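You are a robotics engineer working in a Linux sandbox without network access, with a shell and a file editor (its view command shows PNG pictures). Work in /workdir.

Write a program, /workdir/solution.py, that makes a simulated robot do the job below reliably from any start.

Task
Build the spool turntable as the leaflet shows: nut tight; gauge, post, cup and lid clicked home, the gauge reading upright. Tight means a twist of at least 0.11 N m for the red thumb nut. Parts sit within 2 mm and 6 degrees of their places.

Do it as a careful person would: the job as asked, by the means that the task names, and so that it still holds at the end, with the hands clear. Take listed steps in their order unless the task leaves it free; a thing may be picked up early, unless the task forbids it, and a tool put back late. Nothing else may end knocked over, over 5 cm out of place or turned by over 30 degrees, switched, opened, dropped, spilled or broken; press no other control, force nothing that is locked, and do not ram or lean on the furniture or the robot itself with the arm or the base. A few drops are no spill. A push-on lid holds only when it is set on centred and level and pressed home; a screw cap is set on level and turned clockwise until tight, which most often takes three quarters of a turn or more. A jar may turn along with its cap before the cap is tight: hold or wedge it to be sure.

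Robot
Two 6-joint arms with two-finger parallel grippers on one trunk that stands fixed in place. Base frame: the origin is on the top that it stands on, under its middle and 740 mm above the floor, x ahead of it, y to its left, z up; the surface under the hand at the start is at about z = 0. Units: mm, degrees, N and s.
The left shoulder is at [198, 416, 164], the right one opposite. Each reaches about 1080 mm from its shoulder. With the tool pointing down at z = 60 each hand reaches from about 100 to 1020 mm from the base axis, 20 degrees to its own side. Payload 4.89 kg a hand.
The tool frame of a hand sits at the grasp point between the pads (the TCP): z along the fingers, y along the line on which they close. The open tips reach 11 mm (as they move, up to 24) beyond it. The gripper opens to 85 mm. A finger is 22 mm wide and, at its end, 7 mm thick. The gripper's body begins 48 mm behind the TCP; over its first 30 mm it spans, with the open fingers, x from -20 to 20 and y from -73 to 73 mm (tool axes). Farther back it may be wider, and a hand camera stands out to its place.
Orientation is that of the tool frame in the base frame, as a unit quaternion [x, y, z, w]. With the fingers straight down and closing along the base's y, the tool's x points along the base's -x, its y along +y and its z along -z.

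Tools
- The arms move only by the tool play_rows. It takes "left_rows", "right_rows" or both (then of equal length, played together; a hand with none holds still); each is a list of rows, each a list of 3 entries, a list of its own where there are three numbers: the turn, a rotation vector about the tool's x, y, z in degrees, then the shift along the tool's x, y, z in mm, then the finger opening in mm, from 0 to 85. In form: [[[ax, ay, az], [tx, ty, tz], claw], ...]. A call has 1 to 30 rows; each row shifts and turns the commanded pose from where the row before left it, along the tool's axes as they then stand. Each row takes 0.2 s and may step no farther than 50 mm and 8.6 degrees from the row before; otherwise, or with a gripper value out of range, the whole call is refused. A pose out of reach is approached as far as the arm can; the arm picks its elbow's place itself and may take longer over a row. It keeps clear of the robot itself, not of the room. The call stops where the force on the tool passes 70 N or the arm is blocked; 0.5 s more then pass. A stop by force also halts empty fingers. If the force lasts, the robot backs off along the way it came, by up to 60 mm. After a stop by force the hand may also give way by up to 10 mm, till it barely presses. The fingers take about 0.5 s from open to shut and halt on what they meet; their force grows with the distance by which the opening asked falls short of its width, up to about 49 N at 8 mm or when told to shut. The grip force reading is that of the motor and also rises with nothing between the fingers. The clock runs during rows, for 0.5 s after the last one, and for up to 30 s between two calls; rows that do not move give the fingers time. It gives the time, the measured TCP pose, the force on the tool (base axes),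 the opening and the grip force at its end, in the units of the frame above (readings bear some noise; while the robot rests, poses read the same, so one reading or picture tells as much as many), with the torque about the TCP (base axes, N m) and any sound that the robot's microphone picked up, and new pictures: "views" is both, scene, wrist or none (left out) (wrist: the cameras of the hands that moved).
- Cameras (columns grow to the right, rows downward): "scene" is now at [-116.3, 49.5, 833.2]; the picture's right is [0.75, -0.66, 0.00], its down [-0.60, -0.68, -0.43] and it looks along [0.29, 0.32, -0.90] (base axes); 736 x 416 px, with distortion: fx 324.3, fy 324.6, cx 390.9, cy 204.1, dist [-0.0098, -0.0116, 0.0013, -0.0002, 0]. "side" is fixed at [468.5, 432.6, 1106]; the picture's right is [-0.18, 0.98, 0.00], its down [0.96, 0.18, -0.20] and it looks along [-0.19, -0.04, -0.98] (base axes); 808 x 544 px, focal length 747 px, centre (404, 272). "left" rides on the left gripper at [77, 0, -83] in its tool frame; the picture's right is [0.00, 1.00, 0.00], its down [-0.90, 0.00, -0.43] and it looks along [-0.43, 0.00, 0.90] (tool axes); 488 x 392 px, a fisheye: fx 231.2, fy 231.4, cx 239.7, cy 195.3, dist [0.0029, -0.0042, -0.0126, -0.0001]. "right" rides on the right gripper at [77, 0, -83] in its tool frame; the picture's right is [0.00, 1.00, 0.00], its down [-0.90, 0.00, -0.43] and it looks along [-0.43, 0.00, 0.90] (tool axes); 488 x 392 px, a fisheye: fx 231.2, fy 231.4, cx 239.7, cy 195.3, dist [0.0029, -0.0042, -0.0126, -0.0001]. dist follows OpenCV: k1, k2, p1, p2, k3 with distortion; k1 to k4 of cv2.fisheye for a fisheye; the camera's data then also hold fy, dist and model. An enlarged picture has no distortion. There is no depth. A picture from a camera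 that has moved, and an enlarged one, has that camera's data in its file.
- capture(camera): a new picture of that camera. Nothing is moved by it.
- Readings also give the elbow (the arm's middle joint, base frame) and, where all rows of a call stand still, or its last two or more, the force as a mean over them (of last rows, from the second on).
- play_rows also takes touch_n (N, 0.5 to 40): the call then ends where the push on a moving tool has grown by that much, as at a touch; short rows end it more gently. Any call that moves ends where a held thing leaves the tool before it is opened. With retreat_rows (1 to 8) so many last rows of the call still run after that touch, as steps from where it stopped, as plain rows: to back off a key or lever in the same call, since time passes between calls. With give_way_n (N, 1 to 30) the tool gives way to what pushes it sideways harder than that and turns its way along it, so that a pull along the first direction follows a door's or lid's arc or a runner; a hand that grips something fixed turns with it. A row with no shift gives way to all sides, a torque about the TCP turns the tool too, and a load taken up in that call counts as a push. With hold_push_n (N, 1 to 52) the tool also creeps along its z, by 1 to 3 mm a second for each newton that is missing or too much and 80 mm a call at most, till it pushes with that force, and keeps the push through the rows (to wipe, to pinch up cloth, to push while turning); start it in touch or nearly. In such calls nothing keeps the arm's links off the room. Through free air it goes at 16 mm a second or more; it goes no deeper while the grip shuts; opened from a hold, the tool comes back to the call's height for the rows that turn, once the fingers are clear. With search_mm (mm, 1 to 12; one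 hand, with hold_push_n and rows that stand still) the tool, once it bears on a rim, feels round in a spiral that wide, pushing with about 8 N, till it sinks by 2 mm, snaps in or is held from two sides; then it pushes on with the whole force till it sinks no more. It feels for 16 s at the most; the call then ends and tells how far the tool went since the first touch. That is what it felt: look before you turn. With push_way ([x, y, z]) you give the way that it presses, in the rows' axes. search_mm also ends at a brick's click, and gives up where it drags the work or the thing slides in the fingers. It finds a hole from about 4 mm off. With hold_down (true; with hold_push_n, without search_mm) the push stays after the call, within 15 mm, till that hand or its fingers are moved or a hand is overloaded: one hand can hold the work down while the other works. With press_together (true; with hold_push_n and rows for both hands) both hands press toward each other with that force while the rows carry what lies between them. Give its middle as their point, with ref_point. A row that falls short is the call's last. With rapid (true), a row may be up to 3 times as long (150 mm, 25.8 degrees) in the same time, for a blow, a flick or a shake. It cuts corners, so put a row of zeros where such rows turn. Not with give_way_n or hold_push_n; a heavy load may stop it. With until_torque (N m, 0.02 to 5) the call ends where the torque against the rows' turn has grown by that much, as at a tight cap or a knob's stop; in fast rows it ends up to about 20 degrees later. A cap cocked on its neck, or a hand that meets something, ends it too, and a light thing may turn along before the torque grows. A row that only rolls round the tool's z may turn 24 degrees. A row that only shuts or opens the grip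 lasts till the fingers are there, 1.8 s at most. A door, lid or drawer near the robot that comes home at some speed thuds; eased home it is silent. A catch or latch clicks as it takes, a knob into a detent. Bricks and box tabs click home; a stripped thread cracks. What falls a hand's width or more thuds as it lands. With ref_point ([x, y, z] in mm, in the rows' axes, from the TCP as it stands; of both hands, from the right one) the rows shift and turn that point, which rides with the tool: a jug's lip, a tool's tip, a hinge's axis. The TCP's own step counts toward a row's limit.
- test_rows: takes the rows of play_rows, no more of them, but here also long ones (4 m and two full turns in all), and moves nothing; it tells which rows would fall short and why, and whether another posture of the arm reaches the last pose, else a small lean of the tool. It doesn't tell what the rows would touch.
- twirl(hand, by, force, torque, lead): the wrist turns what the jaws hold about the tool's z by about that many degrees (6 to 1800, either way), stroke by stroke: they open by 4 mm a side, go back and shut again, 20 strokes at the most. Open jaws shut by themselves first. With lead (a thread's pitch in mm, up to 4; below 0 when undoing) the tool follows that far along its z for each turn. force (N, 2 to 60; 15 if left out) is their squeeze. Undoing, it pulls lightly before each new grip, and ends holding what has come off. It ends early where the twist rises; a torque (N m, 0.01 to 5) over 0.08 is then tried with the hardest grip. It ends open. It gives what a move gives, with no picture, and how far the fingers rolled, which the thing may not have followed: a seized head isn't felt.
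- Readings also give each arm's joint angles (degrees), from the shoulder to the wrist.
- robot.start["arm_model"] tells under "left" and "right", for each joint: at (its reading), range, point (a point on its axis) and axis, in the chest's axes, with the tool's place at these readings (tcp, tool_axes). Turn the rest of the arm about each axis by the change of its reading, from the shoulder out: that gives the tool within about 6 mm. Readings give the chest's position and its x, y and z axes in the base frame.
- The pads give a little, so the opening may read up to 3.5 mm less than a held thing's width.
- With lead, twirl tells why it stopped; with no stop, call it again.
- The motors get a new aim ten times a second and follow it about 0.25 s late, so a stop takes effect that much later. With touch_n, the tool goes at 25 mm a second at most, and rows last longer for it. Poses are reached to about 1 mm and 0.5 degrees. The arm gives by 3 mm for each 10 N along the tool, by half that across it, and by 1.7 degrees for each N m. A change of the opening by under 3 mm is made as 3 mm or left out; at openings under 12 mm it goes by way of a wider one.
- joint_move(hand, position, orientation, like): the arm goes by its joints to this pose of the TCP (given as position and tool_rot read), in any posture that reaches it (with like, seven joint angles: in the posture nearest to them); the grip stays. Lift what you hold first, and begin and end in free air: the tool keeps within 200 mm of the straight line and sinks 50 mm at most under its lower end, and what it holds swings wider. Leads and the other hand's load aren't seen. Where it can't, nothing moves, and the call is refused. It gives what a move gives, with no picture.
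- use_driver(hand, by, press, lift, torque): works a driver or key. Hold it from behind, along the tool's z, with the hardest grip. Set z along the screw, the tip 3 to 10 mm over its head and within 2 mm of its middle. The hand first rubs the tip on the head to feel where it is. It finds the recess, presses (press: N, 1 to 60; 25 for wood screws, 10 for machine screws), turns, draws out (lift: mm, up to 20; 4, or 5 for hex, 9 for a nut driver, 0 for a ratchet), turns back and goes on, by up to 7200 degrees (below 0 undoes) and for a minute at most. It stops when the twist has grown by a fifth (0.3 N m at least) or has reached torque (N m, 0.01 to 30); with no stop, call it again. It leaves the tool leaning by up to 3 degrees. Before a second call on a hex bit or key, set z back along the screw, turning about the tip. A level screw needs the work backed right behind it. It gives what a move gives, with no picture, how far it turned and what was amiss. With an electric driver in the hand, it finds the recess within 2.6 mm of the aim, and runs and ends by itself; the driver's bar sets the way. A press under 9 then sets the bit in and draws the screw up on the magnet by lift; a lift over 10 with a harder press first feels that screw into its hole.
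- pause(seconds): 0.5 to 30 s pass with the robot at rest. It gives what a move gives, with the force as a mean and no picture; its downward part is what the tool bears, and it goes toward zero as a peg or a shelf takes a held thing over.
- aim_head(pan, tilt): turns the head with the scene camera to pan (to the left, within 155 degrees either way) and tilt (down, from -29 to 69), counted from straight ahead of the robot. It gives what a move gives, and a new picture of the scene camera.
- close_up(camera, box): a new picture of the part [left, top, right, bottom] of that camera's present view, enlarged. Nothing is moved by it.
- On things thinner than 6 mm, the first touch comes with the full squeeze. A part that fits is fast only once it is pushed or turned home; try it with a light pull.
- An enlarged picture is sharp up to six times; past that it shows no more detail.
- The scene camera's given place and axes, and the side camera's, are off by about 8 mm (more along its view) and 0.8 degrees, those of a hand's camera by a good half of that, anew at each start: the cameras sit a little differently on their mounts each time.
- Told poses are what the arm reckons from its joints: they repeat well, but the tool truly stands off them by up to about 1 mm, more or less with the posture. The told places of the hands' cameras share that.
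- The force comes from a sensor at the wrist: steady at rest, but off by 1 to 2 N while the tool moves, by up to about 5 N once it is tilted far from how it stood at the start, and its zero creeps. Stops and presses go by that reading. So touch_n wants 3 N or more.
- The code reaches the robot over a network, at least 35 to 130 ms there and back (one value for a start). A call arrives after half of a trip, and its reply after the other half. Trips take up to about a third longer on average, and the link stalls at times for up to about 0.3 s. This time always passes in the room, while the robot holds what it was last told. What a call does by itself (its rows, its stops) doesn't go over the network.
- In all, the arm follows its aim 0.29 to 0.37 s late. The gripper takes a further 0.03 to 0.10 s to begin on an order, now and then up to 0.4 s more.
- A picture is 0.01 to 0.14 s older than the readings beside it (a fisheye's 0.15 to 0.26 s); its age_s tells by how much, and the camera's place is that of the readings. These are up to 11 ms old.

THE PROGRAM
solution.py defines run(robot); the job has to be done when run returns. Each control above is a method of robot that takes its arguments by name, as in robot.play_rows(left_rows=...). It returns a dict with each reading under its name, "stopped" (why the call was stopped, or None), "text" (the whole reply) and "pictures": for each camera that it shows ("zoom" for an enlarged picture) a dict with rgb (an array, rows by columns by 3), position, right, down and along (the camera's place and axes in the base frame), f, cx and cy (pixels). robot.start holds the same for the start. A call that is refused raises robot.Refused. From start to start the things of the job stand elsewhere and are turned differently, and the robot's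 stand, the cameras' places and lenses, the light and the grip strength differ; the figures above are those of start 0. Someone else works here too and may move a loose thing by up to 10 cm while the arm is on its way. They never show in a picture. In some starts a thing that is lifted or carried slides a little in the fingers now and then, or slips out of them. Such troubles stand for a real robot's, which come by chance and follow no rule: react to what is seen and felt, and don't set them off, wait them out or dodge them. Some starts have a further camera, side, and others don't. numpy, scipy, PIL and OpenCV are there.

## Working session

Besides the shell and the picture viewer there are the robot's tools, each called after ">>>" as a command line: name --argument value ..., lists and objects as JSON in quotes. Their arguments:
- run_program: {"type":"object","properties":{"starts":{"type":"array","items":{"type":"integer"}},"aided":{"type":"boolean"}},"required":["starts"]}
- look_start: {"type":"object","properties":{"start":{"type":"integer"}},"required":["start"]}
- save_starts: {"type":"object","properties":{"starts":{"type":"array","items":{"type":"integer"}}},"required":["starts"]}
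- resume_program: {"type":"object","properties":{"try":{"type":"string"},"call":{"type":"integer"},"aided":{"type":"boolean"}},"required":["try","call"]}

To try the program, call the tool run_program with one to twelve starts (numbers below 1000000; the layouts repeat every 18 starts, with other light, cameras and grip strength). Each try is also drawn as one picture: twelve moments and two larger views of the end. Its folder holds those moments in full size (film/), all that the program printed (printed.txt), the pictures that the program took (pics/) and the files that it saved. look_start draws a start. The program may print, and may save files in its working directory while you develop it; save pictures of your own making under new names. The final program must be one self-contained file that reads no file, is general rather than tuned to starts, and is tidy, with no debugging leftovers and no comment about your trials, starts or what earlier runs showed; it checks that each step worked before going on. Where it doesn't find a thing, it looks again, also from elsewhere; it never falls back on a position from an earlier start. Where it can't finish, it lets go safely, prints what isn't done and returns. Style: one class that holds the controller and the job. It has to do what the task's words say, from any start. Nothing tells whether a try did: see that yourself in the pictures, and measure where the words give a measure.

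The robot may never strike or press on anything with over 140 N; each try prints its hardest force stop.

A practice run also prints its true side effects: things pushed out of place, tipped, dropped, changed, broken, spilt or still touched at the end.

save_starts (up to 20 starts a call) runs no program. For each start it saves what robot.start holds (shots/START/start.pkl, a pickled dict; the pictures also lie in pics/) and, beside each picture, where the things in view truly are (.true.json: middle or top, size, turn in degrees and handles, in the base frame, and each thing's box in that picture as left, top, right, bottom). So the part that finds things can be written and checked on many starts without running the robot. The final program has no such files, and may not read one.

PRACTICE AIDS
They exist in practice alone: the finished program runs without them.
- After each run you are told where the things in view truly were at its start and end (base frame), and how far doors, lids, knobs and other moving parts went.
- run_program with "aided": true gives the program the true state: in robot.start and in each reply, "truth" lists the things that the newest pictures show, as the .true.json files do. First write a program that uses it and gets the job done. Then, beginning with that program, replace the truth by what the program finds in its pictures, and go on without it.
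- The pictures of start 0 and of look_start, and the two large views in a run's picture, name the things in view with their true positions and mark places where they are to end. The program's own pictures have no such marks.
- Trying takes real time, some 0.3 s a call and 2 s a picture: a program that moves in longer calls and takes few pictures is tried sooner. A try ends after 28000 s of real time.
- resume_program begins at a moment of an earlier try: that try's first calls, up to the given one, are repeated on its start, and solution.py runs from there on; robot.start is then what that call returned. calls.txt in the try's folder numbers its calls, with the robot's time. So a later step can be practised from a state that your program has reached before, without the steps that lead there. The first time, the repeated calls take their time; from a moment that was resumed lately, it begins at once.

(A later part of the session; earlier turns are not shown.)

View /tmp/a.png

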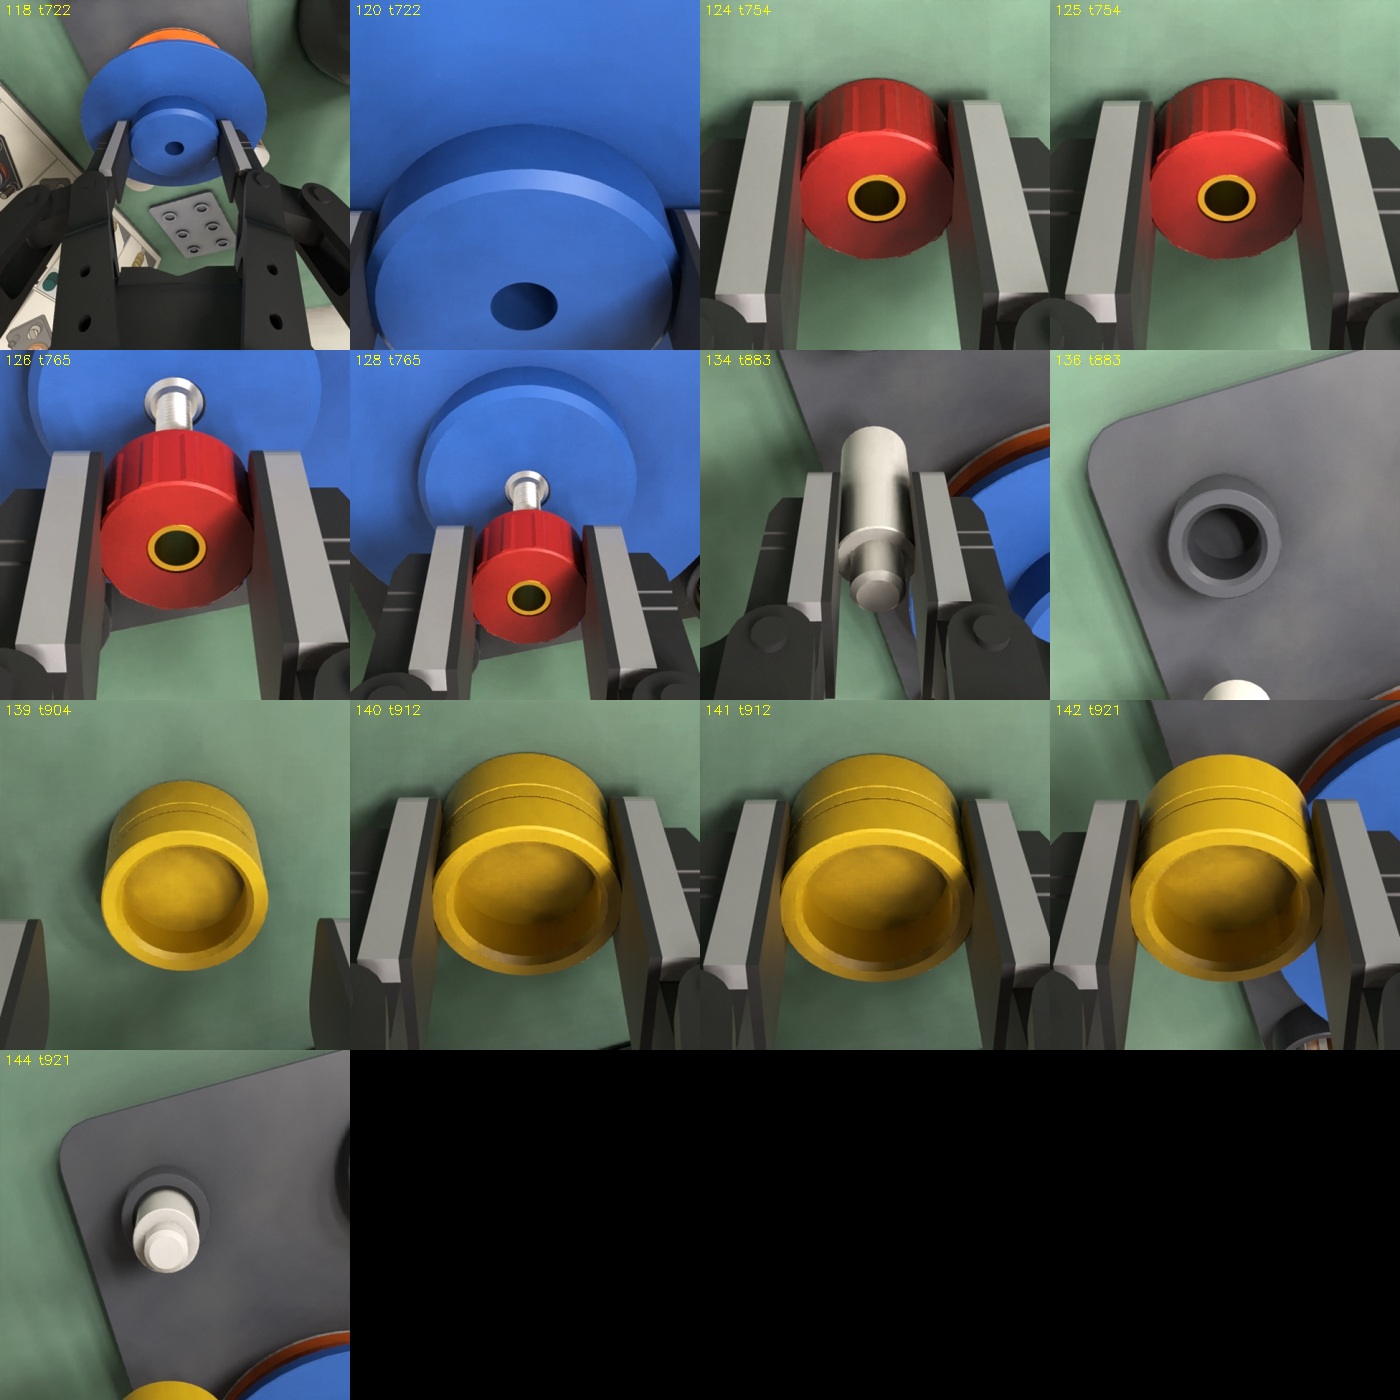

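```bash
cd /workdir/dev; ls; wc -l p*.py t_*.py; cat p1_geometry.py
```

```text
base.py
build.sh
cal.py
dims.py
g.py
geo.py
h.py
lay.py
lg.py
meas.py
mont.py
off.py
p1_geometry.py
p2_core.py
p3_find.py
p4_job.py
pl.py
resume.py
sol.py
sv.py
t_cal.py
t_rec.py
t_run.py
t_survey.py
vw.py
  518 p1_geometry.py
  278 p2_core.py
  173 p3_find.py
  286 p4_job.py
   16 pl.py
   32 t_cal.py
   40 t_rec.py
   28 t_run.py
   12 t_survey.py
 1383 total
"""Builds the spool turntable with both arms, guided by the two hand cameras.

Every thing is modelled as a few drums and slabs. The models are matched to the
edges in the pictures to find where things are, and the same models keep the
hands clear of them. Lengths are in mm, angles in degrees, forces in N.
"""

from itertools import product, takewhile
from math import acos, asin, atan2, cos, degrees, hypot, radians, sin
from types import SimpleNamespace as Record

import cv2
import numpy as np
from scipy.spatial.transform import Rotation

UP = np.array([0.0, 0.0, 1.0])

# --------------------------------------------------------------------------- the kit


def drum(radius, bottom, top, bevel=0.0, bore=0.0, funnel=0.0, at=(0.0, 0.0)):
    """An upright cylinder with a bevelled top edge and, maybe, a funnelled bore."""
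    return Record(radius=radius, bottom=bottom, top=top, bevel=bevel, bore=bore,
                  funnel=funnel, at=np.array(at, float))


def slab(length, width, bottom, top, corner=0.0):
    """A plate with rounded corners, centred on the thing's origin."""
    return Record(half=np.array([length, width]) / 2, bottom=bottom, top=top, corner=corner)


def shape(colour, drums=(), plate=None, grip=None, repeat=0):
    """grip: width between the fingers, and their lowest height over the thing's foot.
    repeat: the turn after which it looks the same again; 0 for a round thing."""
    reach = np.linalg.norm(plate.half) if plate and not drums else max(
        [np.linalg.norm(d.at) + d.radius for d in drums] + [max(plate.half) if plate else 0])
    top = max([d.top for d in drums] + [plate.top if plate else 0])
    return Record(colour=colour, drums=drums, plate=plate, grip=grip, repeat=repeat,
                  reach=reach, top=top, span=hypot(reach, max(top, 0.7 * reach if plate else 0)))


STUD, GAUGE_RING, SOCKET = (-25.0, 0.0), (76.0, -36.0), (82.0, 38.5)
POD_RINGS = [(-91.0, -50.0), (-91.0, 50.0)]
BASE_CORNERS = [(110, 70), (-110, 70), (-110, -70), (110, -70)]
POCKETS = [(36 * cos(radians(a)), 36 * sin(radians(a))) for a in range(0, 360, 60)]
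TRAY_SEATS = list(product((-46.0, 0.0, 46.0), (-23.0, 23.0)))

SHAPES = {
    "leaflet": shape("grey", plate=slab(297, 420, -150, 0), repeat=360),
    "base": shape("grey", [drum(5, 12, 51.2, 1, at=STUD), drum(3, 51.2, 62, 1.2, at=STUD),
                           drum(24.4, 12, 19.2, 0, 21.25, 1.2, GAUGE_RING),
                           drum(12, 12, 30, 0, 8.2, 1.2, SOCKET)]
                  + [drum(16.6, 12, 24, 0, 13.35, 1.2, at) for at in POD_RINGS],
                  slab(220, 140, 0, 12, 10), (10, 36), 360),
    "tray": shape("grey", [drum(10, 5, 9, at=at) for at in TRAY_SEATS],
                  slab(140, 90, 0, 5, 6), repeat=180),
    "spool": shape("grey", [drum(50, 41, 44, 0, 26, 2), drum(46.5, 3, 41), drum(50, 0, 3)],
                   grip=(26, 18)),
    "platter": shape("blue", [drum(54.7, 0, 5), drum(25.4, 5, 19, 2, 5.2)], grip=(50.8, 6.5)),
    "race": shape("grey", [drum(50, 0, 3), drum(15, 3, 14, 0, 5.2)], grip=(30, 4.5)),
    "cage": shape("orange", [drum(50, 0, 6), drum(20, 6, 14.5, 0, 15.4)]
                  + [drum(0, 6, 6, 0, 8.3, at=at) for at in POCKETS], grip=(40, 7.3), repeat=60),
    "gauge": shape("grey", [drum(21, 0, 17.2, 1)], slab(30, 20, 17.2, 17.2), (42, 8.7), 360),
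    "pod": shape("grey", [drum(13, 0, 40, 1.2)], grip=(26, 19)),
    "cup": shape("yellow", [drum(15, 0, 21.3, 0, 11.3, 1.1)], grip=(30, 4)),
    "lid": shape("teal", [drum(15, 0, 14.3)], grip=(30, 3)),
    "felt": shape("pink", [drum(11, 0, 18, 1)], grip=(22, 9.7)),
    "nut": shape("red", [drum(11, 0, 13, 0, 3)], grip=(22, 2.5)),
    "post": shape("grey", [drum(8, 0, 38), drum(5, 38, 47, 1.2)], grip=(16, 21)),
    "stud": shape("grey", [drum(5, 12, 62)], grip=(10, 36)),
    "column": shape("grey", [drum(75, 0, 30), drum(66, 30, 220)]),
    "mast": shape("grey", [drum(46, 0, 115), drum(36, 90, 115, at=(42, 0)),
                           drum(30, 115, 300, at=(-10, 0))]),
    "ball": shape("grey", [drum(7, 2, 16, 3)], grip=(16, 5)),
}
BALL_RADIUS = 8.0
SPOOL_WALL = 36.8
LEAFLET_SLOPE = 62.0


def fitting(kind, hand, support, site, entry, seat, clicks=False):
    """A step of the leaflet: a part goes to a site on its support. Its foot begins to
    engage at the height `entry` over the table and comes to rest at `seat`."""
    where = np.add(SUPPORTS[support], site)
    hover = max(entry, 63 if tuple(where) == STUD else 0) + 9
    return Record(kind=kind, hand=hand, support=support, site=site, where=where, hover=hover,
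                  entry=entry, seat=seat, clicks=clicks)


MIDDLE = (0.0, 0.0)
SUPPORTS = {"base": MIDDLE, "race": STUD, "cage": STUD, "platter": STUD, "post": SOCKET, "cup": SOCKET}
STEPS = [
    *(fitting("pod", "left", "base", site, 24, 12) for site in POD_RINGS),
    fitting("gauge", "right", "base", GAUGE_RING, 19.2, 12, clicks=True),
    fitting("race", "left", "base", STUD, 51.2, 12),
    fitting("cage", "left", "race", MIDDLE, 26, 15),
    *(fitting("ball", "left", "cage", site, 21, 15) for site in POCKETS),
    fitting("platter", "right", "base", STUD, 51.2, 31),
    fitting("nut", "right", "base", STUD, 62, 50.2),
    fitting("post", "right", "base", SOCKET, 30, 12, clicks=True),
    fitting("cup", "right", "post", MIDDLE, 59, 50, clicks=True),
    fitting("felt", "right", "cup", MIDDLE, 71.3, 63.3),
    fitting("lid", "right", "cup", MIDDLE, 81.3, 71.3, clicks=True),
    fitting("spool", "right", "platter", MIDDLE, 50, 36),
]

# Colours as log(red / green), log(blue / green) and log(green), less those of the mat.
COLOURS = [
    ("mat", (0, 0, -0.1)), ("grey", (0.24, 0.11, 0.42)), ("grey", (0.23, 0.16, -0.7)),
    ("orange", (0.82, -0.45, -0.26)), ("blue", (-0.22, 0.65, -0.26)),
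    ("pink", (0.62, 0.25, -0.04)), ("red", (1.05, 0.05, -0.5)), ("yellow", (0.42, -0.9, 0.15)),
    ("teal", (-0.55, 0.12, 0.1)), ("green", (-0.6, -0.6, -0.5)),
]

# --------------------------------------------------------------------------- the robot

SIDES = {"left": 1.0, "right": -1.0}
CAMERA_AT = np.array([77.0, 0.0, -83.0])
CAMERA_AXES = Rotation.from_euler("xyz", [-25.52, 0, 90], degrees=True).as_matrix()
MAST = np.array([-160.0, 0.0, 250.0])
PITCHES = (0, -10, -20, 10, -30, -40)
FIXTURES = [("column", (60, 420, 0)), ("column", (60, -420, 0)), ("mast", (0, 0, 0))]


def turn(vector):
    """The rotation matrix of a rotation vector in degrees."""
    return cv2.Rodrigues(np.radians(np.asarray(vector, float)))[0]


def turn_between(first, second):
    """The rotation vector from one orientation to another, in the axes of the first."""
    return Rotation.from_matrix(first.T @ second).as_rotvec(degrees=True)


def wrap(angle, period=360):
    return (angle + period / 2) % period - period / 2


def heading(rot):
    """The turn of a thing about the vertical."""
    return degrees(atan2(-rot[0, 1], rot[1, 1]))


def stance(yaw, pitch=0.0):
    """The tool pointing down with its camera on the -x side, tipped by pitch (below 0:
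    toward the camera's side) and then turned by yaw."""
    return turn([0, 0, yaw]) @ turn([0, 180 - pitch, 0])


def pitch_of(rot):
    return degrees(asin(np.clip(-rot[2, 0], -1, 1)))


def tip_length(opening):
    """How far the fingertips reach beyond the TCP."""
    return float(np.interp(opening, [0, 16, 30, 42, 50, 70, 85],
                           [24.3, 24.4, 23.7, 22.4, 21.0, 16.4, 11.2]))


def hand_points(opening):
    """Points on the outside of the fingers, the gripper and its camera, in tool axes."""
    inner, tip = opening / 2, tip_length(opening)
    points = []
    for back, thick in ((0, 7.3), (8, 7.3), (17, 8), (27, 15), (37, 24), (50, 34)):
        points += [(x, side * y, tip - back) for x in (-11, -5.5, 0, 5.5, 11)
                   for y in (inner, inner + thick) for side in (-1, 1)]
    points += [(x, y, z) for x in (-22, 22) for y in (-74, -37, 0, 37, 74) for z in (-48, -80)]
    points += [(46 * cos(a), 46 * sin(a), z) for a in np.arange(6) * np.pi / 3
               for z in (-90, -150, -210, -290)]
    points += [CAMERA_AT + corner for corner in product((-22, 22), repeat=3)]
    return np.array(points, float)


def grip_pose(part, yaw, pitch):
    """The tool's pose when it grips a standing part at this yaw and pitch."""
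    width, low = part.shape.grip
    rot, side = stance(yaw, pitch), 1 if pitch > 0 else -1
    inset = 6.0 if part.kind == "ball" else 11 * cos(radians(pitch)) * (1 - abs(pitch) / 55)
    corner = part.pos + low * UP + turn([0, 0, yaw]) @ (-side * inset, 0, 0)
    aside = SPOOL_WALL if part.kind == "spool" else 0.0
    return corner - rot @ (11 * side, aside, tip_length(width)), rot


def grip_on(hand, part, pos, rot):
    """How a part lies in a hand that is at this pose."""
    return Record(hand=hand, part=part, pos=(part.pos - pos) @ rot, rot=rot.T @ part.rot)


def off_line(point, first, second):
    """The distance of a point from the line between two others."""
    way = second - first
    along = min(1.0, max(0.0, (point - first) @ way / (way @ way)))
    return float(np.linalg.norm(point - first - along * way))


def wrist_roll(hand, pos, rot):
    """The last joint's angle at this tool pose; None if the arm can't take the pose
    with its elbow up and clear of the robot."""
    side, along = SIDES[hand], rot[:, 2]
    foot = np.array([60.0, 420.0 * side, 0.0])
    hub = foot + 164 * UP
    wrist = pos - 242 * along - hub
    out = hypot(wrist[0], wrist[1])
    if out < 150:
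        return None
    swing = atan2(wrist[1], wrist[0]) + side * asin(134 / out)
    ahead = np.array([cos(swing), sin(swing), 0])
    aside = side * np.array([sin(swing), -cos(swing), 0])
    if abs(swing) > radians(167) or abs(along @ aside) > 0.82:
        return None
    link = ahead * -(along @ UP) + UP * (along @ ahead)
    link /= np.linalg.norm(link)
    span = wrist - 100 * link - 134 * aside
    bend = (span @ span - 425 ** 2 - 392 ** 2) / (2 * 425 * 392)
    if not cos(radians(157.5)) < bend < cos(radians(10)):
        return None
    lean = atan2(span @ ahead, span[2]) - atan2(392 * sin(acos(bend)), 425 + 392 * bend)
    elbow = hub + 425 * (sin(lean) * ahead + cos(lean) * UP)
    shoulder, upper_end = hub + 138 * aside, elbow + 138 * aside
    camera, body = pos + rot @ CAMERA_AT, pos - 90 * along
    other = foot * [1, -1, 1]
    roll = degrees(atan2(np.cross(link, rot[:, 0]) @ along, -link @ rot[:, 0]))
    margins = [
        168 - abs(roll),
        off_line(camera, foot, hub) - 105,
        min(off_line(camera, hub, shoulder), off_line(camera, shoulder, upper_end)) - 114,
        off_line(camera, elbow, hub + span) - 112,
        min(off_line(body, hub, shoulder), off_line(body, shoulder, upper_end)) - 146,
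        off_line(MAST, shoulder, upper_end) - 228,
        hypot(*(upper_end - MAST)[:2]) - 185,
        off_line(camera, other, other + 200 * UP) - 108,
        min(off_line(body + k * rot[:, 1], other, other + 200 * UP) - least
            for k, least in ((-50, 128), (0, 133), (50, 128))),
    ]
    return roll if min(margins) > 0 else None


def well_in_reach(hand, pos, rot, spare=8.0):
    """Whether the arm can take this pose and those a little to each side of it."""
    return all(wrist_roll(hand, pos + spare * np.array(way), rot) is not None
               for way in ((1, 0, 0), (-1, 0, 0), (0, 1, 0), (0, -1, 0)))


def in_reach(step, pos, rot, spare=8.0):
    """Whether a step's hand gets to its site while the base stands at this pose."""
    part = thing(step.kind, pos + rot @ (*step.where, step.seat))
    return any(well_in_reach(step.hand, *grip_pose(part, yaw, pitch), spare)
               for pitch in ((0,) if step.kind == "nut" else PITCHES) for yaw in range(0, 360, 30))


# --------------------------------------------------------------------------- solids


def thing(kind, pos, rot=None):
    """A thing of the kit at a place; `on` is the thing that carries it, if any."""
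    return Record(kind=kind, shape=SHAPES[kind], pos=np.array(pos, float),
                  rot=np.eye(3) if rot is None else rot, on=None)


def move_together(things, shift, spin):
    """Turns the things about the first one's origin, then shifts them."""
    pivot = things[0].pos.copy()
    for each in things:
        each.pos = pivot + spin @ (each.pos - pivot) + shift
        each.rot = spin @ each.rot


def gaps(item, points):
    """The distances of points from a thing; below 0 inside it."""
    local = (points - item.pos) @ item.rot
    solids = [(np.linalg.norm(local[..., :2] - d.at, axis=-1) - d.radius, d)
              for d in item.shape.drums if d.radius]
    plate = item.shape.plate
    if plate:
        edge = np.abs(local[..., :2]) - plate.half + plate.corner
        solids.append((np.linalg.norm(np.maximum(edge, 0), axis=-1)
                       + np.minimum(edge.max(-1), 0) - plate.corner, plate))
    nearest = np.inf
    for beside, solid in solids:
        over = np.maximum(local[..., 2] - solid.top, solid.bottom - local[..., 2])
        outside = np.hypot(np.maximum(beside, 0), np.maximum(over, 0))
        nearest = np.minimum(nearest, outside + np.minimum(np.maximum(beside, over), 0))
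    return nearest


def ring(at, radius, height, step):
    """Points round a level circle, with their tangents."""
    angle = np.linspace(0, 2 * np.pi, max(12, int(2 * np.pi * radius / step)), endpoint=False)
    c, s = np.cos(angle), np.sin(angle)
    return np.c_[at[0] + radius * c, at[1] + radius * s, 0 * c + height], np.c_[-s, c, 0 * c]


def skin(form):
    """Points on the underside and round the rims of a round part, in its own axes."""
    widest = max(form.drums, key=lambda d: d.radius)
    rims = [(radius, 0) for radius in np.arange(widest.radius, 0, -9)]
    rims += [(d.radius, d.top) for d in form.drums if d.radius]
    return np.vstack([ring(MIDDLE, radius, height, 8)[0] for radius, height in rims])


def line(first, second, step):
    """Points along a straight edge, short of its ends, with their tangents."""
    first, second = np.array(first, float), np.array(second, float)
    length = np.linalg.norm(second - first)
    count = max(1, int(length / step))
    points = first + (np.arange(count)[:, None] + 0.5) / count * (second - first)
    return points, np.tile((second - first) / length, (count, 1))


def edges(item, eye, step):
    """Points and tangents of the rims and outlines that a thing may show to an eye."""
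    eye = (eye - item.pos) @ item.rot
    found = []
    if item.kind == "ball":
        points, tangents = ring((0, 0), BALL_RADIUS, 0, step / 2)
        facing = Rotation.align_vectors([eye - BALL_RADIUS * UP], [UP])[0]
        found.append((facing.apply(points) + BALL_RADIUS * UP, facing.apply(tangents)))
    for d in item.shape.drums if item.kind != "ball" else ():
        rims = {(d.radius - d.bevel, d.top), (d.radius, d.top - d.bevel), (d.radius, d.bottom),
                (d.bore + d.funnel, d.top), (d.bore, d.top - d.funnel)}
        found += [ring(d.at, radius, height, step) for radius, height in sorted(rims) if radius]
        way = eye[:2] - d.at
        if d.top - d.bottom > 4 and np.linalg.norm(way) > d.radius + 1:
            for sign in (-1, 1):
                angle = atan2(way[1], way[0]) + sign * acos(d.radius / np.linalg.norm(way))
                x, y = d.at + d.radius * np.array([cos(angle), sin(angle)])
                found.append(line((x, y, d.bottom), (x, y, d.top - d.bevel), step / 2))
    plate = item.shape.plate
    if plate:
        for axis, sign in product((0, 1), (-1, 1)):
            ends = np.zeros((2, 3))
            ends[:, axis] = sign * plate.half[axis]
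            ends[:, 1 - axis] = np.array([-1, 1]) * (plate.half[1 - axis] - plate.corner)
            side_seen = plate.bottom == 0 and sign * eye[axis] > plate.half[axis]
            found.append(line(*(ends + (0 if side_seen else plate.top) * UP), step))
    points, tangents = (np.vstack(each) for each in zip(*found))
    return points @ item.rot.T + item.pos, tangents @ item.rot.T


def behind_box(points, eye, low, high):
    """Which points an upright box hides from an eye."""
    way = eye - points + 1e-9
    first, second = (np.array(low) - points) / way, (np.array(high) - points) / way
    enter, leave = np.minimum(first, second).max(1), np.maximum(first, second).min(1)
    return np.maximum(enter, 0) < np.minimum(leave, 1)


def behind(item, points, eye):
    """Which points a thing hides from an eye."""
    points, eye = (points - item.pos) @ item.rot, (eye - item.pos) @ item.rot
    way = eye - points + 1e-9
    hidden = np.zeros(len(points), bool)
    for d in item.shape.drums:
        if d.radius:
            ends = (np.array([[d.bottom + 0.1], [d.top - d.bevel - 0.1]]) - points[:, 2]) / way[:, 2]
            enter, leave = np.maximum(ends.min(0), 0), np.minimum(ends.max(0), 1)
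            start, run = points[:, :2] - d.at, way[:, :2]
            closest = np.clip(-(start * run).sum(1) / (run * run).sum(1), enter, leave)
            near, far = (np.linalg.norm(start + t[:, None] * run, axis=1) for t in (closest, leave))
            hidden |= (enter < leave) & (near < d.radius - 0.1) & (far > d.bore + d.funnel)
    plate = item.shape.plate
    if plate and plate.top > plate.bottom:
        hidden |= behind_box(points, eye, (*(1 - plate.half), plate.bottom),
                             (*(plate.half - 1), plate.top - 0.5))
    return hidden


def behind_hand(view, points):
    """Which points the hand hides from its own camera."""
    points, eye = (points - view.pos) @ view.rot, (view.eye - view.pos) @ view.rot
    inner, tip = view.opening / 2, tip_length(view.opening)
    hidden = behind_box(points, eye, (-40, -75, -200), (28, 75, -42))
    for flip in ([1, 1, 1], [1, -1, 1]):
        for low, high in (((-12, inner - 1, -48), (12, inner + 9, tip + 1)),
                          ((-15, inner - 1, -48), (15, inner + 26, tip - 22)),
                          ((-20, 3, -60), (20, inner + 45, tip - 40))):
            hidden |= behind_box(points * flip, eye * flip, low, high)
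    return hidden


# --------------------------------------------------------------------------- pictures


def mount_view(view, mount):
    """Places a view's camera, given its mount's offset (shift, then turn) on the hand."""
    view.eye = view.pos + view.rot @ (CAMERA_AT + mount[:3])
    view.axes = view.rot @ CAMERA_AXES @ turn(mount[3:])


def project(view, points):
    """The pixels of points in a view."""
    local = (points - view.eye) @ view.axes
    if view.dist is None:
        return local[..., :2] / np.maximum(local[..., 2:], 1) * view.focal + view.centre
    aside = np.maximum(np.linalg.norm(local[..., :2], axis=-1, keepdims=True), 1e-9)
    angle = np.minimum(np.arctan2(aside, local[..., 2:]), 1.5)
    bent = angle * np.polyval([*view.dist[::-1], 1], angle ** 2)
    return local[..., :2] / aside * bent * view.focal + view.centre


def in_picture(view, pixels, border=3):
    height, width = view.rgb.shape[:2]
    return ((pixels > border) & (pixels < [width - 1 - border, height - 1 - border])).all(-1)


def sample(image, pixels, interpolation=cv2.INTER_LINEAR):
    """An image's values at a grid of pixels; 0 outside."""
    return cv2.remap(image, pixels.astype(np.float32), None, interpolation)


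def edge_field(view):
    """For each pixel: how clearly an edge runs there, and its doubled direction."""
    if view.field is None:
        dx, dy = (cv2.Sobel(view.soft, -1, *order) / 8 for order in ((1, 0), (0, 1)))
        xx, yy, xy = (dx * dx).sum(2), (dy * dy).sum(2), (dx * dy).sum(2)
        view.noise = float(np.sqrt(np.percentile(xx + yy, 30))) + 0.003
        view.field = np.dstack([xx - yy, 2 * xy]) / (xx + yy + (5 * view.noise) ** 2)[..., None]
    return view.field


def edge_agreement(view, pixels, normals, blur):
    """How well each row of pixels lies on edges with these normals: 0 by chance, 1 at best."""
    field = sample(cv2.GaussianBlur(edge_field(view), (0, 0), blur), pixels)
    doubled = np.c_[normals[:, 0] ** 2 - normals[:, 1] ** 2, 2 * normals.prod(1)]
    return field.reshape(len(pixels), -1) @ doubled.astype(np.float32).ravel() / len(normals)


def nearest_edges(view, pixels, normals, span):
    """The offsets along the normals to the strongest edges nearby, and which were found."""
    edge_field(view)
    offsets = np.arange(-span - 1, span + 1.01, 0.5)
    across = pixels[:, None] + normals[:, None] * offsets[:, None]
    along = normals[:, None, ::-1] * [-1, 1]
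    profile = sum(sample(view.soft, across + k * along, cv2.INTER_CUBIC) for k in (-1.2, 0, 1.2)) / 3
    slope = np.linalg.norm(profile[:, 2:] - profile[:, :-2], axis=2)
    peak = np.clip(slope.argmax(1), 1, slope.shape[1] - 2)
    before, at, after = (slope[np.arange(len(peak)), peak + k] for k in (-1, 0, 1))
    exact = offsets[peak + 1] + 0.25 * (before - after) / np.minimum(before - 2 * at + after, -1e-6)
    return exact, (at >= before) & (at >= after) & (at > 3 * view.noise)


def robust_step(slopes, misses, scale, stiffness):
    """The change of the unknowns that best removes the misses, with outliers played down."""
    step = np.zeros(slopes.shape[1])
    for _ in range(6):
        weighted = slopes.T / (1 + ((misses - slopes @ step) / scale) ** 2)
        step = np.linalg.solve(weighted @ slopes + np.diag(stiffness), weighted @ misses)
    return step


def read_heading(view, item):
    """The turn of the cage, from its pockets, or of the gauge, from its display, whose
    upper half is darkened by the bold figures."""
    angles = np.radians(np.arange(0, 360, 2.0))

    def shade(radii, height):
        points = np.dstack([np.outer(radii, np.cos(angles)), np.outer(radii, np.sin(angles)),
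                            np.full((len(radii), len(angles)), height)])
        return sample(view.soft[..., 0], project(view, item.pos + points)).mean(0)

    if item.kind == "cage":
        return degrees(np.angle(-shade((33, 36, 39), 6) @ np.exp(6j * angles))) / 6
    across = np.angle(-shade(range(12, 17), item.shape.top) @ np.exp(2j * angles)) / 2
    upright = shade(range(2, 9), item.shape.top) @ np.sin(angles - across) < 0
    return degrees(across) + (0 if upright else 180)


def colour_mask(view, colour):
    """1 at the pixels that are nearer to this colour than to any other known one."""
    if view.colours is None:
        red, green, blue = cv2.split(np.log(view.soft ** 2 + 4))
        tint = np.dstack([red - green, blue - green, green])
        mat = (tint[..., 0] < -0.08) & (tint[..., 1] < 0.02) & (tint[..., :2].sum(2) < -0.2)
        tint -= np.median(tint[mat], axis=0) if mat.mean() > 0.02 else (-0.23, -0.14, 4.9)
        view.colours = np.argmin([(((tint - known) * (1, 1, 0.25)) ** 2).sum(2)
                                  for _, known in COLOURS], axis=0)
    return np.array([name == colour for name, _ in COLOURS], np.float32)[view.colours]


def likely_places(view, kind, around, reach):
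    """Things of a kind wherever the mat round a point shows a patch of their colour and
    size, each with how well the patch suits."""
    form = SHAPES[kind]
    cell, border = (4.0, 12.0) if form.reach > 30 else (1.5, 6.0)
    face = form.plate if form.reach > 60 else max(form.drums, key=lambda d: d.radius)
    steps = np.arange(-reach, reach, cell)
    ground = np.dstack([*np.meshgrid(around[0] + steps, around[1] + steps),
                        np.full((len(steps),) * 2, face.top)])
    pixels = project(view, ground)
    coloured, mat = (sample(colour_mask(view, name), pixels) for name in (form.colour, "mat"))
    size = int((1.3 * form.reach + border) / cell)
    offsets = np.dstack(np.meshgrid(*[np.arange(-size, size + 1) * cell] * 2))
    yaws = range(-40, 41, 5) if kind == "leaflet" else range(-180, 0, 9) if form.reach > 60 else [0]
    scores = []
    for yaw in yaws:
        local = offsets @ turn([0, 0, yaw])[:2, :2]
        if kind == "leaflet":
            outside = np.maximum(-local[..., 0], np.abs(local[..., 1]) - face.half[1])
            outside[local[..., 0] > 20] = np.inf
        elif face is form.plate:
            outside = (np.abs(local) - face.half).max(2)
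        else:
            outside = np.linalg.norm(local, axis=2) - face.radius
            outside[outside < face.bore - face.radius] = np.inf
        inside, rim = outside < 0, (outside > 1) & (outside < 1 + border)
        scores.append(cv2.filter2D(coloured, -1, inside / inside.sum())
                      * cv2.filter2D(mat, -1, rim / rim.sum()))
    best, found = np.max(scores, axis=0), []
    while len(found) < 8 and best.max() > 0.25:
        row, column = np.unravel_index(best.argmax(), best.shape)
        item = thing(kind, [*ground[row, column, :2], 0],
                     turn([0, 0, yaws[np.argmax([score[row, column] for score in scores])]]))
        if kind == "leaflet":
            item.rot = item.rot @ turn([0, -LEAFLET_SLOPE, 0])
            item.pos += face.half[0] * item.rot[:, 0]
        found.append((float(best[row, column]), item))
        cv2.circle(best, (int(column), int(row)), int(max(form.reach, 20) / cell), 0, -1)
    return found
```

```bash
cd /workdir/dev; cat p2_core.py
```

```text
# --------------------------------------------------------------------------- the job

ON_TABLE = np.eye(6)[[0, 1]]
ON_TABLE_TURNING = np.eye(6)[[0, 1, 5]]
IN_SPACE = np.eye(6)[[0, 1, 2]]
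IN_SPACE_TURNING = np.eye(6)[[0, 1, 2, 5]]
TALLEST = 70.0
CLEARANCE = 7.0
APPROACH, RELEASE = 12.0, 7.0
PARKING = {"left": ((-333.0, 695.0, 330.0), 145.0), "right": ((360.0, -230.0, 330.0), 20.0)}

LOOKOUTS = {
    "left": [(130, 760, 30), (390, 720, 0), (380, 450, 0), (480, 820, 20), (250, 850, 90)],
    "right": [(380, 130, 0), (130, 130, 0), (320, 290, 50), (480, 60, 30), (250, 60, 90)],
}
CALIBRATION_VIEWS = [(0, 0, 150), (0, -30, 80), (75, 0, 70), (40, 22, 90), (-40, 22, 90), (-75, 0, 70)]
KIT = ("leaflet base tray spool platter race cage gauge pod pod cup lid felt nut post").split()


class TurntableBuilder:
    """Looks, moves and builds. A step that goes wrong raises RuntimeError."""

    def __init__(self, robot):
        self.robot = robot
        self.state = robot.start
        self.lens = {hand: robot.start["pictures"][hand] for hand in SIDES}
        self.mount = {hand: np.zeros(6) for hand in SIDES}
        self.table = {hand: 0.0 for hand in SIDES}
        self.opening = {hand: 85.0 for hand in SIDES}
        self.aim = {hand: self.pose(hand) for hand in SIDES}
        self.things = [thing(*each) for each in FIXTURES]
        self.held = None

    # ----------------------------------------------------------------------- moving

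    def call(self, name, **arguments):
        self.state = getattr(self.robot, name)(**arguments)
        return self.state

    def pose(self, hand):
        """The tool's measured place, with heights counted from the table, and its axes."""
        return (np.array(self.state[hand + "_position"]) - self.table[hand] * UP,
                Rotation.from_quat(self.state[hand + "_tool_rot"]).as_matrix())

    def rows(self, hand, path):
        """The rows that lead from the commanded pose through a list of poses."""
        poses = [self.aim[hand]] + path
        return [[turn_between(rot, next_rot).tolist(), ((next_pos - pos) @ rot).tolist(),
                 float(self.opening[hand])]
                for (pos, rot), (next_pos, next_rot) in zip(poses, poses[1:])]

    def play(self, hand, path, pace=40.0, rest=0, **options):
        """Moves through the poses at up to `pace` a row, then stands for `rest` rows.
        Returns why the robot stopped early, if it did."""
        poses, steps = [self.aim[hand]] + list(path), []
        for (pos, rot), (next_pos, next_rot) in zip(poses, poses[1:]):
            spin = turn_between(rot, next_rot)
            count = int(max(np.linalg.norm(next_pos - pos) / pace, np.linalg.norm(spin) / 8)) + 1
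            steps += [(pos + (next_pos - pos) * k / count, rot @ turn(spin * k / count))
                      for k in range(1, count + 1)]
        steps += [poses[-1]] * rest
        for first in range(0, len(steps), 30):
            part = steps[first:first + 30]
            reply = self.call("play_rows", **{hand + "_rows": self.rows(hand, part)}, **options)
            self.aim[hand] = self.pose(hand) if reply["stopped"] else part[-1]
            if reply["stopped"]:
                return reply["stopped"]
        return None

    def glide(self, hand, path, pace=40.0):
        """Moves through free air and makes sure that the hand arrives."""
        goal_pos, goal_rot = path[-1]
        for _ in range(3):
            stopped = self.play(hand, path, pace, rest=3)
            if stopped:
                raise RuntimeError(f"the {hand} hand was stopped: {stopped}")
            pos, rot = self.pose(hand)
            if (np.linalg.norm(pos - goal_pos) < 1.5
                    and np.linalg.norm(turn_between(rot, goal_rot)) < 0.9):
                return
            self.aim[hand] = pos, rot
            if np.linalg.norm(pos - goal_pos) > 25:
                break
            path = path[-1:]
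        raise RuntimeError(f"the {hand} hand fell short")

    def set_fingers(self, hand, opening):
        self.opening[hand] = float(np.clip(opening, 0, 85))
        self.play(hand, [], rest=3)
        return self.state[hand + "_width"]

    def room(self, points, ignore=()):
        """The distances of points from the table and the things on it, up to 40."""
        nearest = np.minimum(points[..., 2], 40)
        for item in self.things:
            near = np.linalg.norm(points[..., :2] - item.pos[:2], axis=-1) < item.shape.span + 40
            if near.any() and not any(item is other for other in ignore):
                nearest[near] = np.minimum(nearest[near], gaps(item, points[near]))
        return nearest

    def carried_points(self, hand):
        """Points on the hand and on what it holds, in tool axes."""
        points = [hand_points(self.opening[hand])] if not self.held else []
        points.append(hand_points(self.state[hand + "_width"]))
        if self.held and self.held.hand == hand:
            points.append(skin(self.held.part.shape) @ self.held.rot.T + self.held.pos)
        return np.vstack(points)

    def routes(self, hand, pos, rot, lowest):
        """Ways to a pose that keep low but clear of all things, the best ones first."""
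        start, start_rot = self.aim[hand]
        way = pos - start
        aside = np.cross(UP, way) / max(hypot(way[0], way[1]), 60)
        yaw, swing = heading(start_rot), wrap(heading(rot) - heading(start_rot))
        pitch, tipping = pitch_of(start_rot), pitch_of(rot) - pitch_of(start_rot)
        points, ignore = self.carried_points(hand), [self.held.part] if self.held else []
        ends = [self.room(points @ axes.T + place + CLEARANCE * UP, ignore).min() - 0.5
                for place, axes in (self.aim[hand], (pos, rot))]
        found = []
        for detour, swing in ((0, swing), (300, swing - np.copysign(360, swing))):
            for bow in (0, 20, -20, 45, -45, 80, -80, 130, -130, 220, -220):
                found.sort(key=lambda each: each[0])
                while found and found[0][0] <= detour + abs(bow):
                    yield found.pop(0)[1]
                count = min(26, 2 + int(np.linalg.norm(way) / 12 + abs(bow) / 8 + abs(swing) / 12))
                shares = np.linspace(0, 1, count + 1)[:, None]
                places = start + way * shares + aside * bow * 4 * shares * (1 - shares)
                places[:, 2] = floor = max(lowest, min(start[2], pos[2]))
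                axes = [stance(yaw + swing * t, pitch + tipping * t) for t in shares[:, 0]]
                swept = np.array([points @ each.T for each in axes])
                needs = np.min([np.minimum(CLEARANCE, least + np.linalg.norm((places - end)[:, :2], axis=1) / 5)
                                for least, end in zip(ends, (start, pos))], axis=0)
                low = np.ones(count + 1, bool)
                while low.any() and places[:, 2].max() < floor + 150:
                    low[low] = self.room(swept[low] + places[low, None], ignore).min(1) < needs[low]
                    places[low, 2] += 4
                heights = np.r_[start[2], places[:, 2], pos[2]]
                places[:, 2] = np.max([heights[:-2], heights[1:-1], heights[2:]], axis=0)
                path = list(zip(places, axes))
                rolls = [wrist_roll(hand, *pose) for pose in path[1:]]
                if not low.any() and None not in rolls and np.abs(np.diff(rolls)).max() < 90:
                    found.append((detour + abs(bow) + 5 * (places[:, 2].mean() - floor), path))
        yield from (path for _, path in sorted(found, key=lambda each: each[0]))

    def travel(self, hand, pos, rot, opening=None, lowest=0.0):
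        """Takes the hand to a pose by a way that is in reach and clear of all things."""
        if opening is not None:
            self.opening[hand] = float(opening)
        for path in self.routes(hand, pos, rot, lowest):
            path.append((pos, rot))
            verdict = self.robot.test_rows(**{hand + "_rows": self.rows(hand, path)})["text"]
            if "fall short" not in verdict:
                return self.glide(hand, path, 16.0 if self.held else 45.0)
        raise RuntimeError(f"no clear way for the {hand} hand")

    def park(self, hand):
        place, yaw = PARKING[hand]
        if np.linalg.norm(self.aim[hand][0] - place) > 5:
            if hand == "left" and self.aim[hand][0][1] < 700:
                self.travel(hand, np.array([250.0, 820.0, 300.0]), stance(65), lowest=200)
            self.travel(hand, np.array(place), stance(yaw), lowest=200)

    def bring_in(self, hand):
        """Gets the other arm out of the way and this one over the work."""
        self.park("right" if hand == "left" else "left")
        if np.linalg.norm(self.aim[hand][0] - PARKING[hand][0]) < 5:
            place, yaw = ((250, 820, 280), 65) if hand == "left" else ((330, 60, 280), 45)
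            self.travel(hand, np.array(place, float), stance(yaw))

    # ----------------------------------------------------------------------- seeing

    def look(self, hand, at=None, radius=0.0):
        """A picture of the hand's camera; enlarged round a point if one is given."""
        pos, rot = self.pose(hand)
        lens = self.lens[hand]
        view = Record(hand=hand, pos=pos, rot=rot, opening=self.state[hand + "_width"],
                      focal=np.array([lens["f"], lens["fy"]]), dist=lens["dist"],
                      centre=np.array([lens["cx"], lens["cy"]]), field=None, colours=None)
        mount_view(view, self.mount[hand])
        if at is None:
            picture = self.robot.capture(camera=hand)["pictures"][hand]
        else:
            size = np.array(lens["rgb"].shape[1::-1])
            half = int(np.clip(1.1 * lens["f"] * radius / np.linalg.norm(at - view.eye), 44, 150))
            middle = np.clip(project(view, at), half, size - half).astype(int)
            box = [*(middle - half).tolist(), *(middle + half).tolist()]
            picture = self.robot.close_up(camera=hand, box=box)["pictures"]["zoom"]
            view.focal, view.dist = np.array([picture["f"]] * 2), None
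            view.centre = np.array([picture["cx"], picture["cy"]])
        axes = np.array([picture[name] for name in ("right", "down", "along")]).T
        view.rot = Rotation.from_matrix(axes @ CAMERA_AXES.T).as_matrix()
        view.rgb = np.asarray(picture["rgb"])
        view.soft = np.sqrt(cv2.GaussianBlur(view.rgb.astype(np.float32), (0, 0), 0.8) + 4)
        mount_view(view, self.mount[hand])
        if self.held and self.held.hand == hand:
            self.held.part.pos = pos + view.rot @ self.held.pos
            self.held.part.rot = view.rot @ self.held.rot
        return view

    def in_sight(self, view, points, subjects):
        """Which points are in the picture and hidden by nothing that is known."""
        seen = in_picture(view, project(view, points)) & ~behind_hand(view, points)
        others = [item for item in self.things if not any(item is each for each in subjects)]
        for item in subjects + others:
            seen &= ~behind(item, points, view.eye)
        return seen

    def outline(self, view, subjects, ways):
        """The subjects' visible edge points, their pixels and normals, and how the pixels
        move as the subjects move in each of the ways (a shift and a turn each)."""
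        step = (12 if view.dist is None else 4) * np.linalg.norm(subjects[0].pos - view.eye) / view.focal[0]
        points, tangents = (np.vstack(each) for each in
                            zip(*(edges(item, view.eye, step) for item in subjects)))
        seen = self.in_sight(view, points, subjects)
        points, tangents = points[seen], tangents[seen]
        pixels = project(view, points)
        along = project(view, points + 0.1 * tangents) - pixels
        normals = along[:, ::-1] * [-1, 1] / (np.linalg.norm(along, axis=1, keepdims=True) + 1e-9)
        moves = [way[:3] + np.cross(np.radians(way[3:]), points - subjects[0].pos) for way in ways]
        slopes = np.dstack([10 * (project(view, points + 0.1 * move) - pixels) for move in moves])
        return points, pixels, normals, slopes

    def match(self, view, subjects, ways, spans):
        """Moves the subjects together, in the given ways and by up to their spans, to
        where their edges lie on the picture's. Returns how well they do, from 0 to 1."""
        spans = np.array(spans, float)

        def apply(amounts):
            change = amounts @ ways
            move_together(subjects, change[:3], turn(change[3:]))

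        scale = view.focal[0] / np.linalg.norm(subjects[0].pos - view.eye)
        fine = max(0.8, 0.2 * scale)
        blur = np.inf
        while blur > fine:
            points, pixels, normals, slopes = self.outline(view, subjects, ways)
            if len(points) < 12:
                return 0.0
            rates = np.sqrt((slopes ** 2).sum(1).mean(0))
            blur = max(fine, min(0.6 * blur, (np.prod(2 * spans * rates) / 6000) ** (1 / len(ways))))
            counts = np.minimum(np.ceil(spans * rates / blur), 60).astype(int)
            grid = np.stack(np.meshgrid(*(np.arange(-n, n + 1) * span / n for n, span
                                          in zip(counts, spans))), -1).reshape(-1, len(ways))
            few = slice(None, None, len(points) // 160 + 1)
            shifted = pixels[few] + (slopes[few] @ grid.T.astype(np.float32)).transpose(2, 0, 1)
            apply(grid[edge_agreement(view, shifted, normals[few], blur).argmax()])
            spans = np.minimum(spans, 2.5 * blur / rates)
        for span in (2.5 * fine, 2 * fine, 1.6 * fine):
            points, pixels, normals, slopes = self.outline(view, subjects, ways)
            if len(points) < 12:
                return 0.0
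            misses, found = nearest_edges(view, pixels, normals, span)
            across = np.einsum("ni,nik->nk", normals, slopes)
            apply(robust_step(across[found], misses[found], 0.6 * fine, 0.2 * rates ** 2))
        view.seen = (points[found], (pixels + normals * misses[:, None])[found], normals[found])
        return float(edge_agreement(view, pixels[None], normals, fine)[0])

    def colour_share(self, view, subjects):
        """The share of the first subject's upper faces that shows its own colour."""
        item = subjects[0]
        if item.shape.drums and item.kind not in ("base", "tray"):
            points = np.vstack([ring(d.at, radius, d.top + 0.2, 3)[0] for d in item.shape.drums
                                for radius in np.arange(d.radius - 2, d.bore + 1, -2.5)])
        else:
            plate = item.shape.plate
            spread = np.array(list(product(np.linspace(-0.9, 0.9, 12), repeat=2)))
            points = np.c_[spread * plate.half, np.full(len(spread), plate.top + 0.2)]
        points = points @ item.rot.T + item.pos
        points = points[self.in_sight(view, points, subjects)]
        if len(points) < 5:
            return 0.0
        return float(sample(colour_mask(view, item.shape.colour), project(view, points)[None]).mean())

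    def group(self, carrier):
        """A thing and all that it carries."""
        return [carrier] + [item for item in self.things if item.on is carrier]
```

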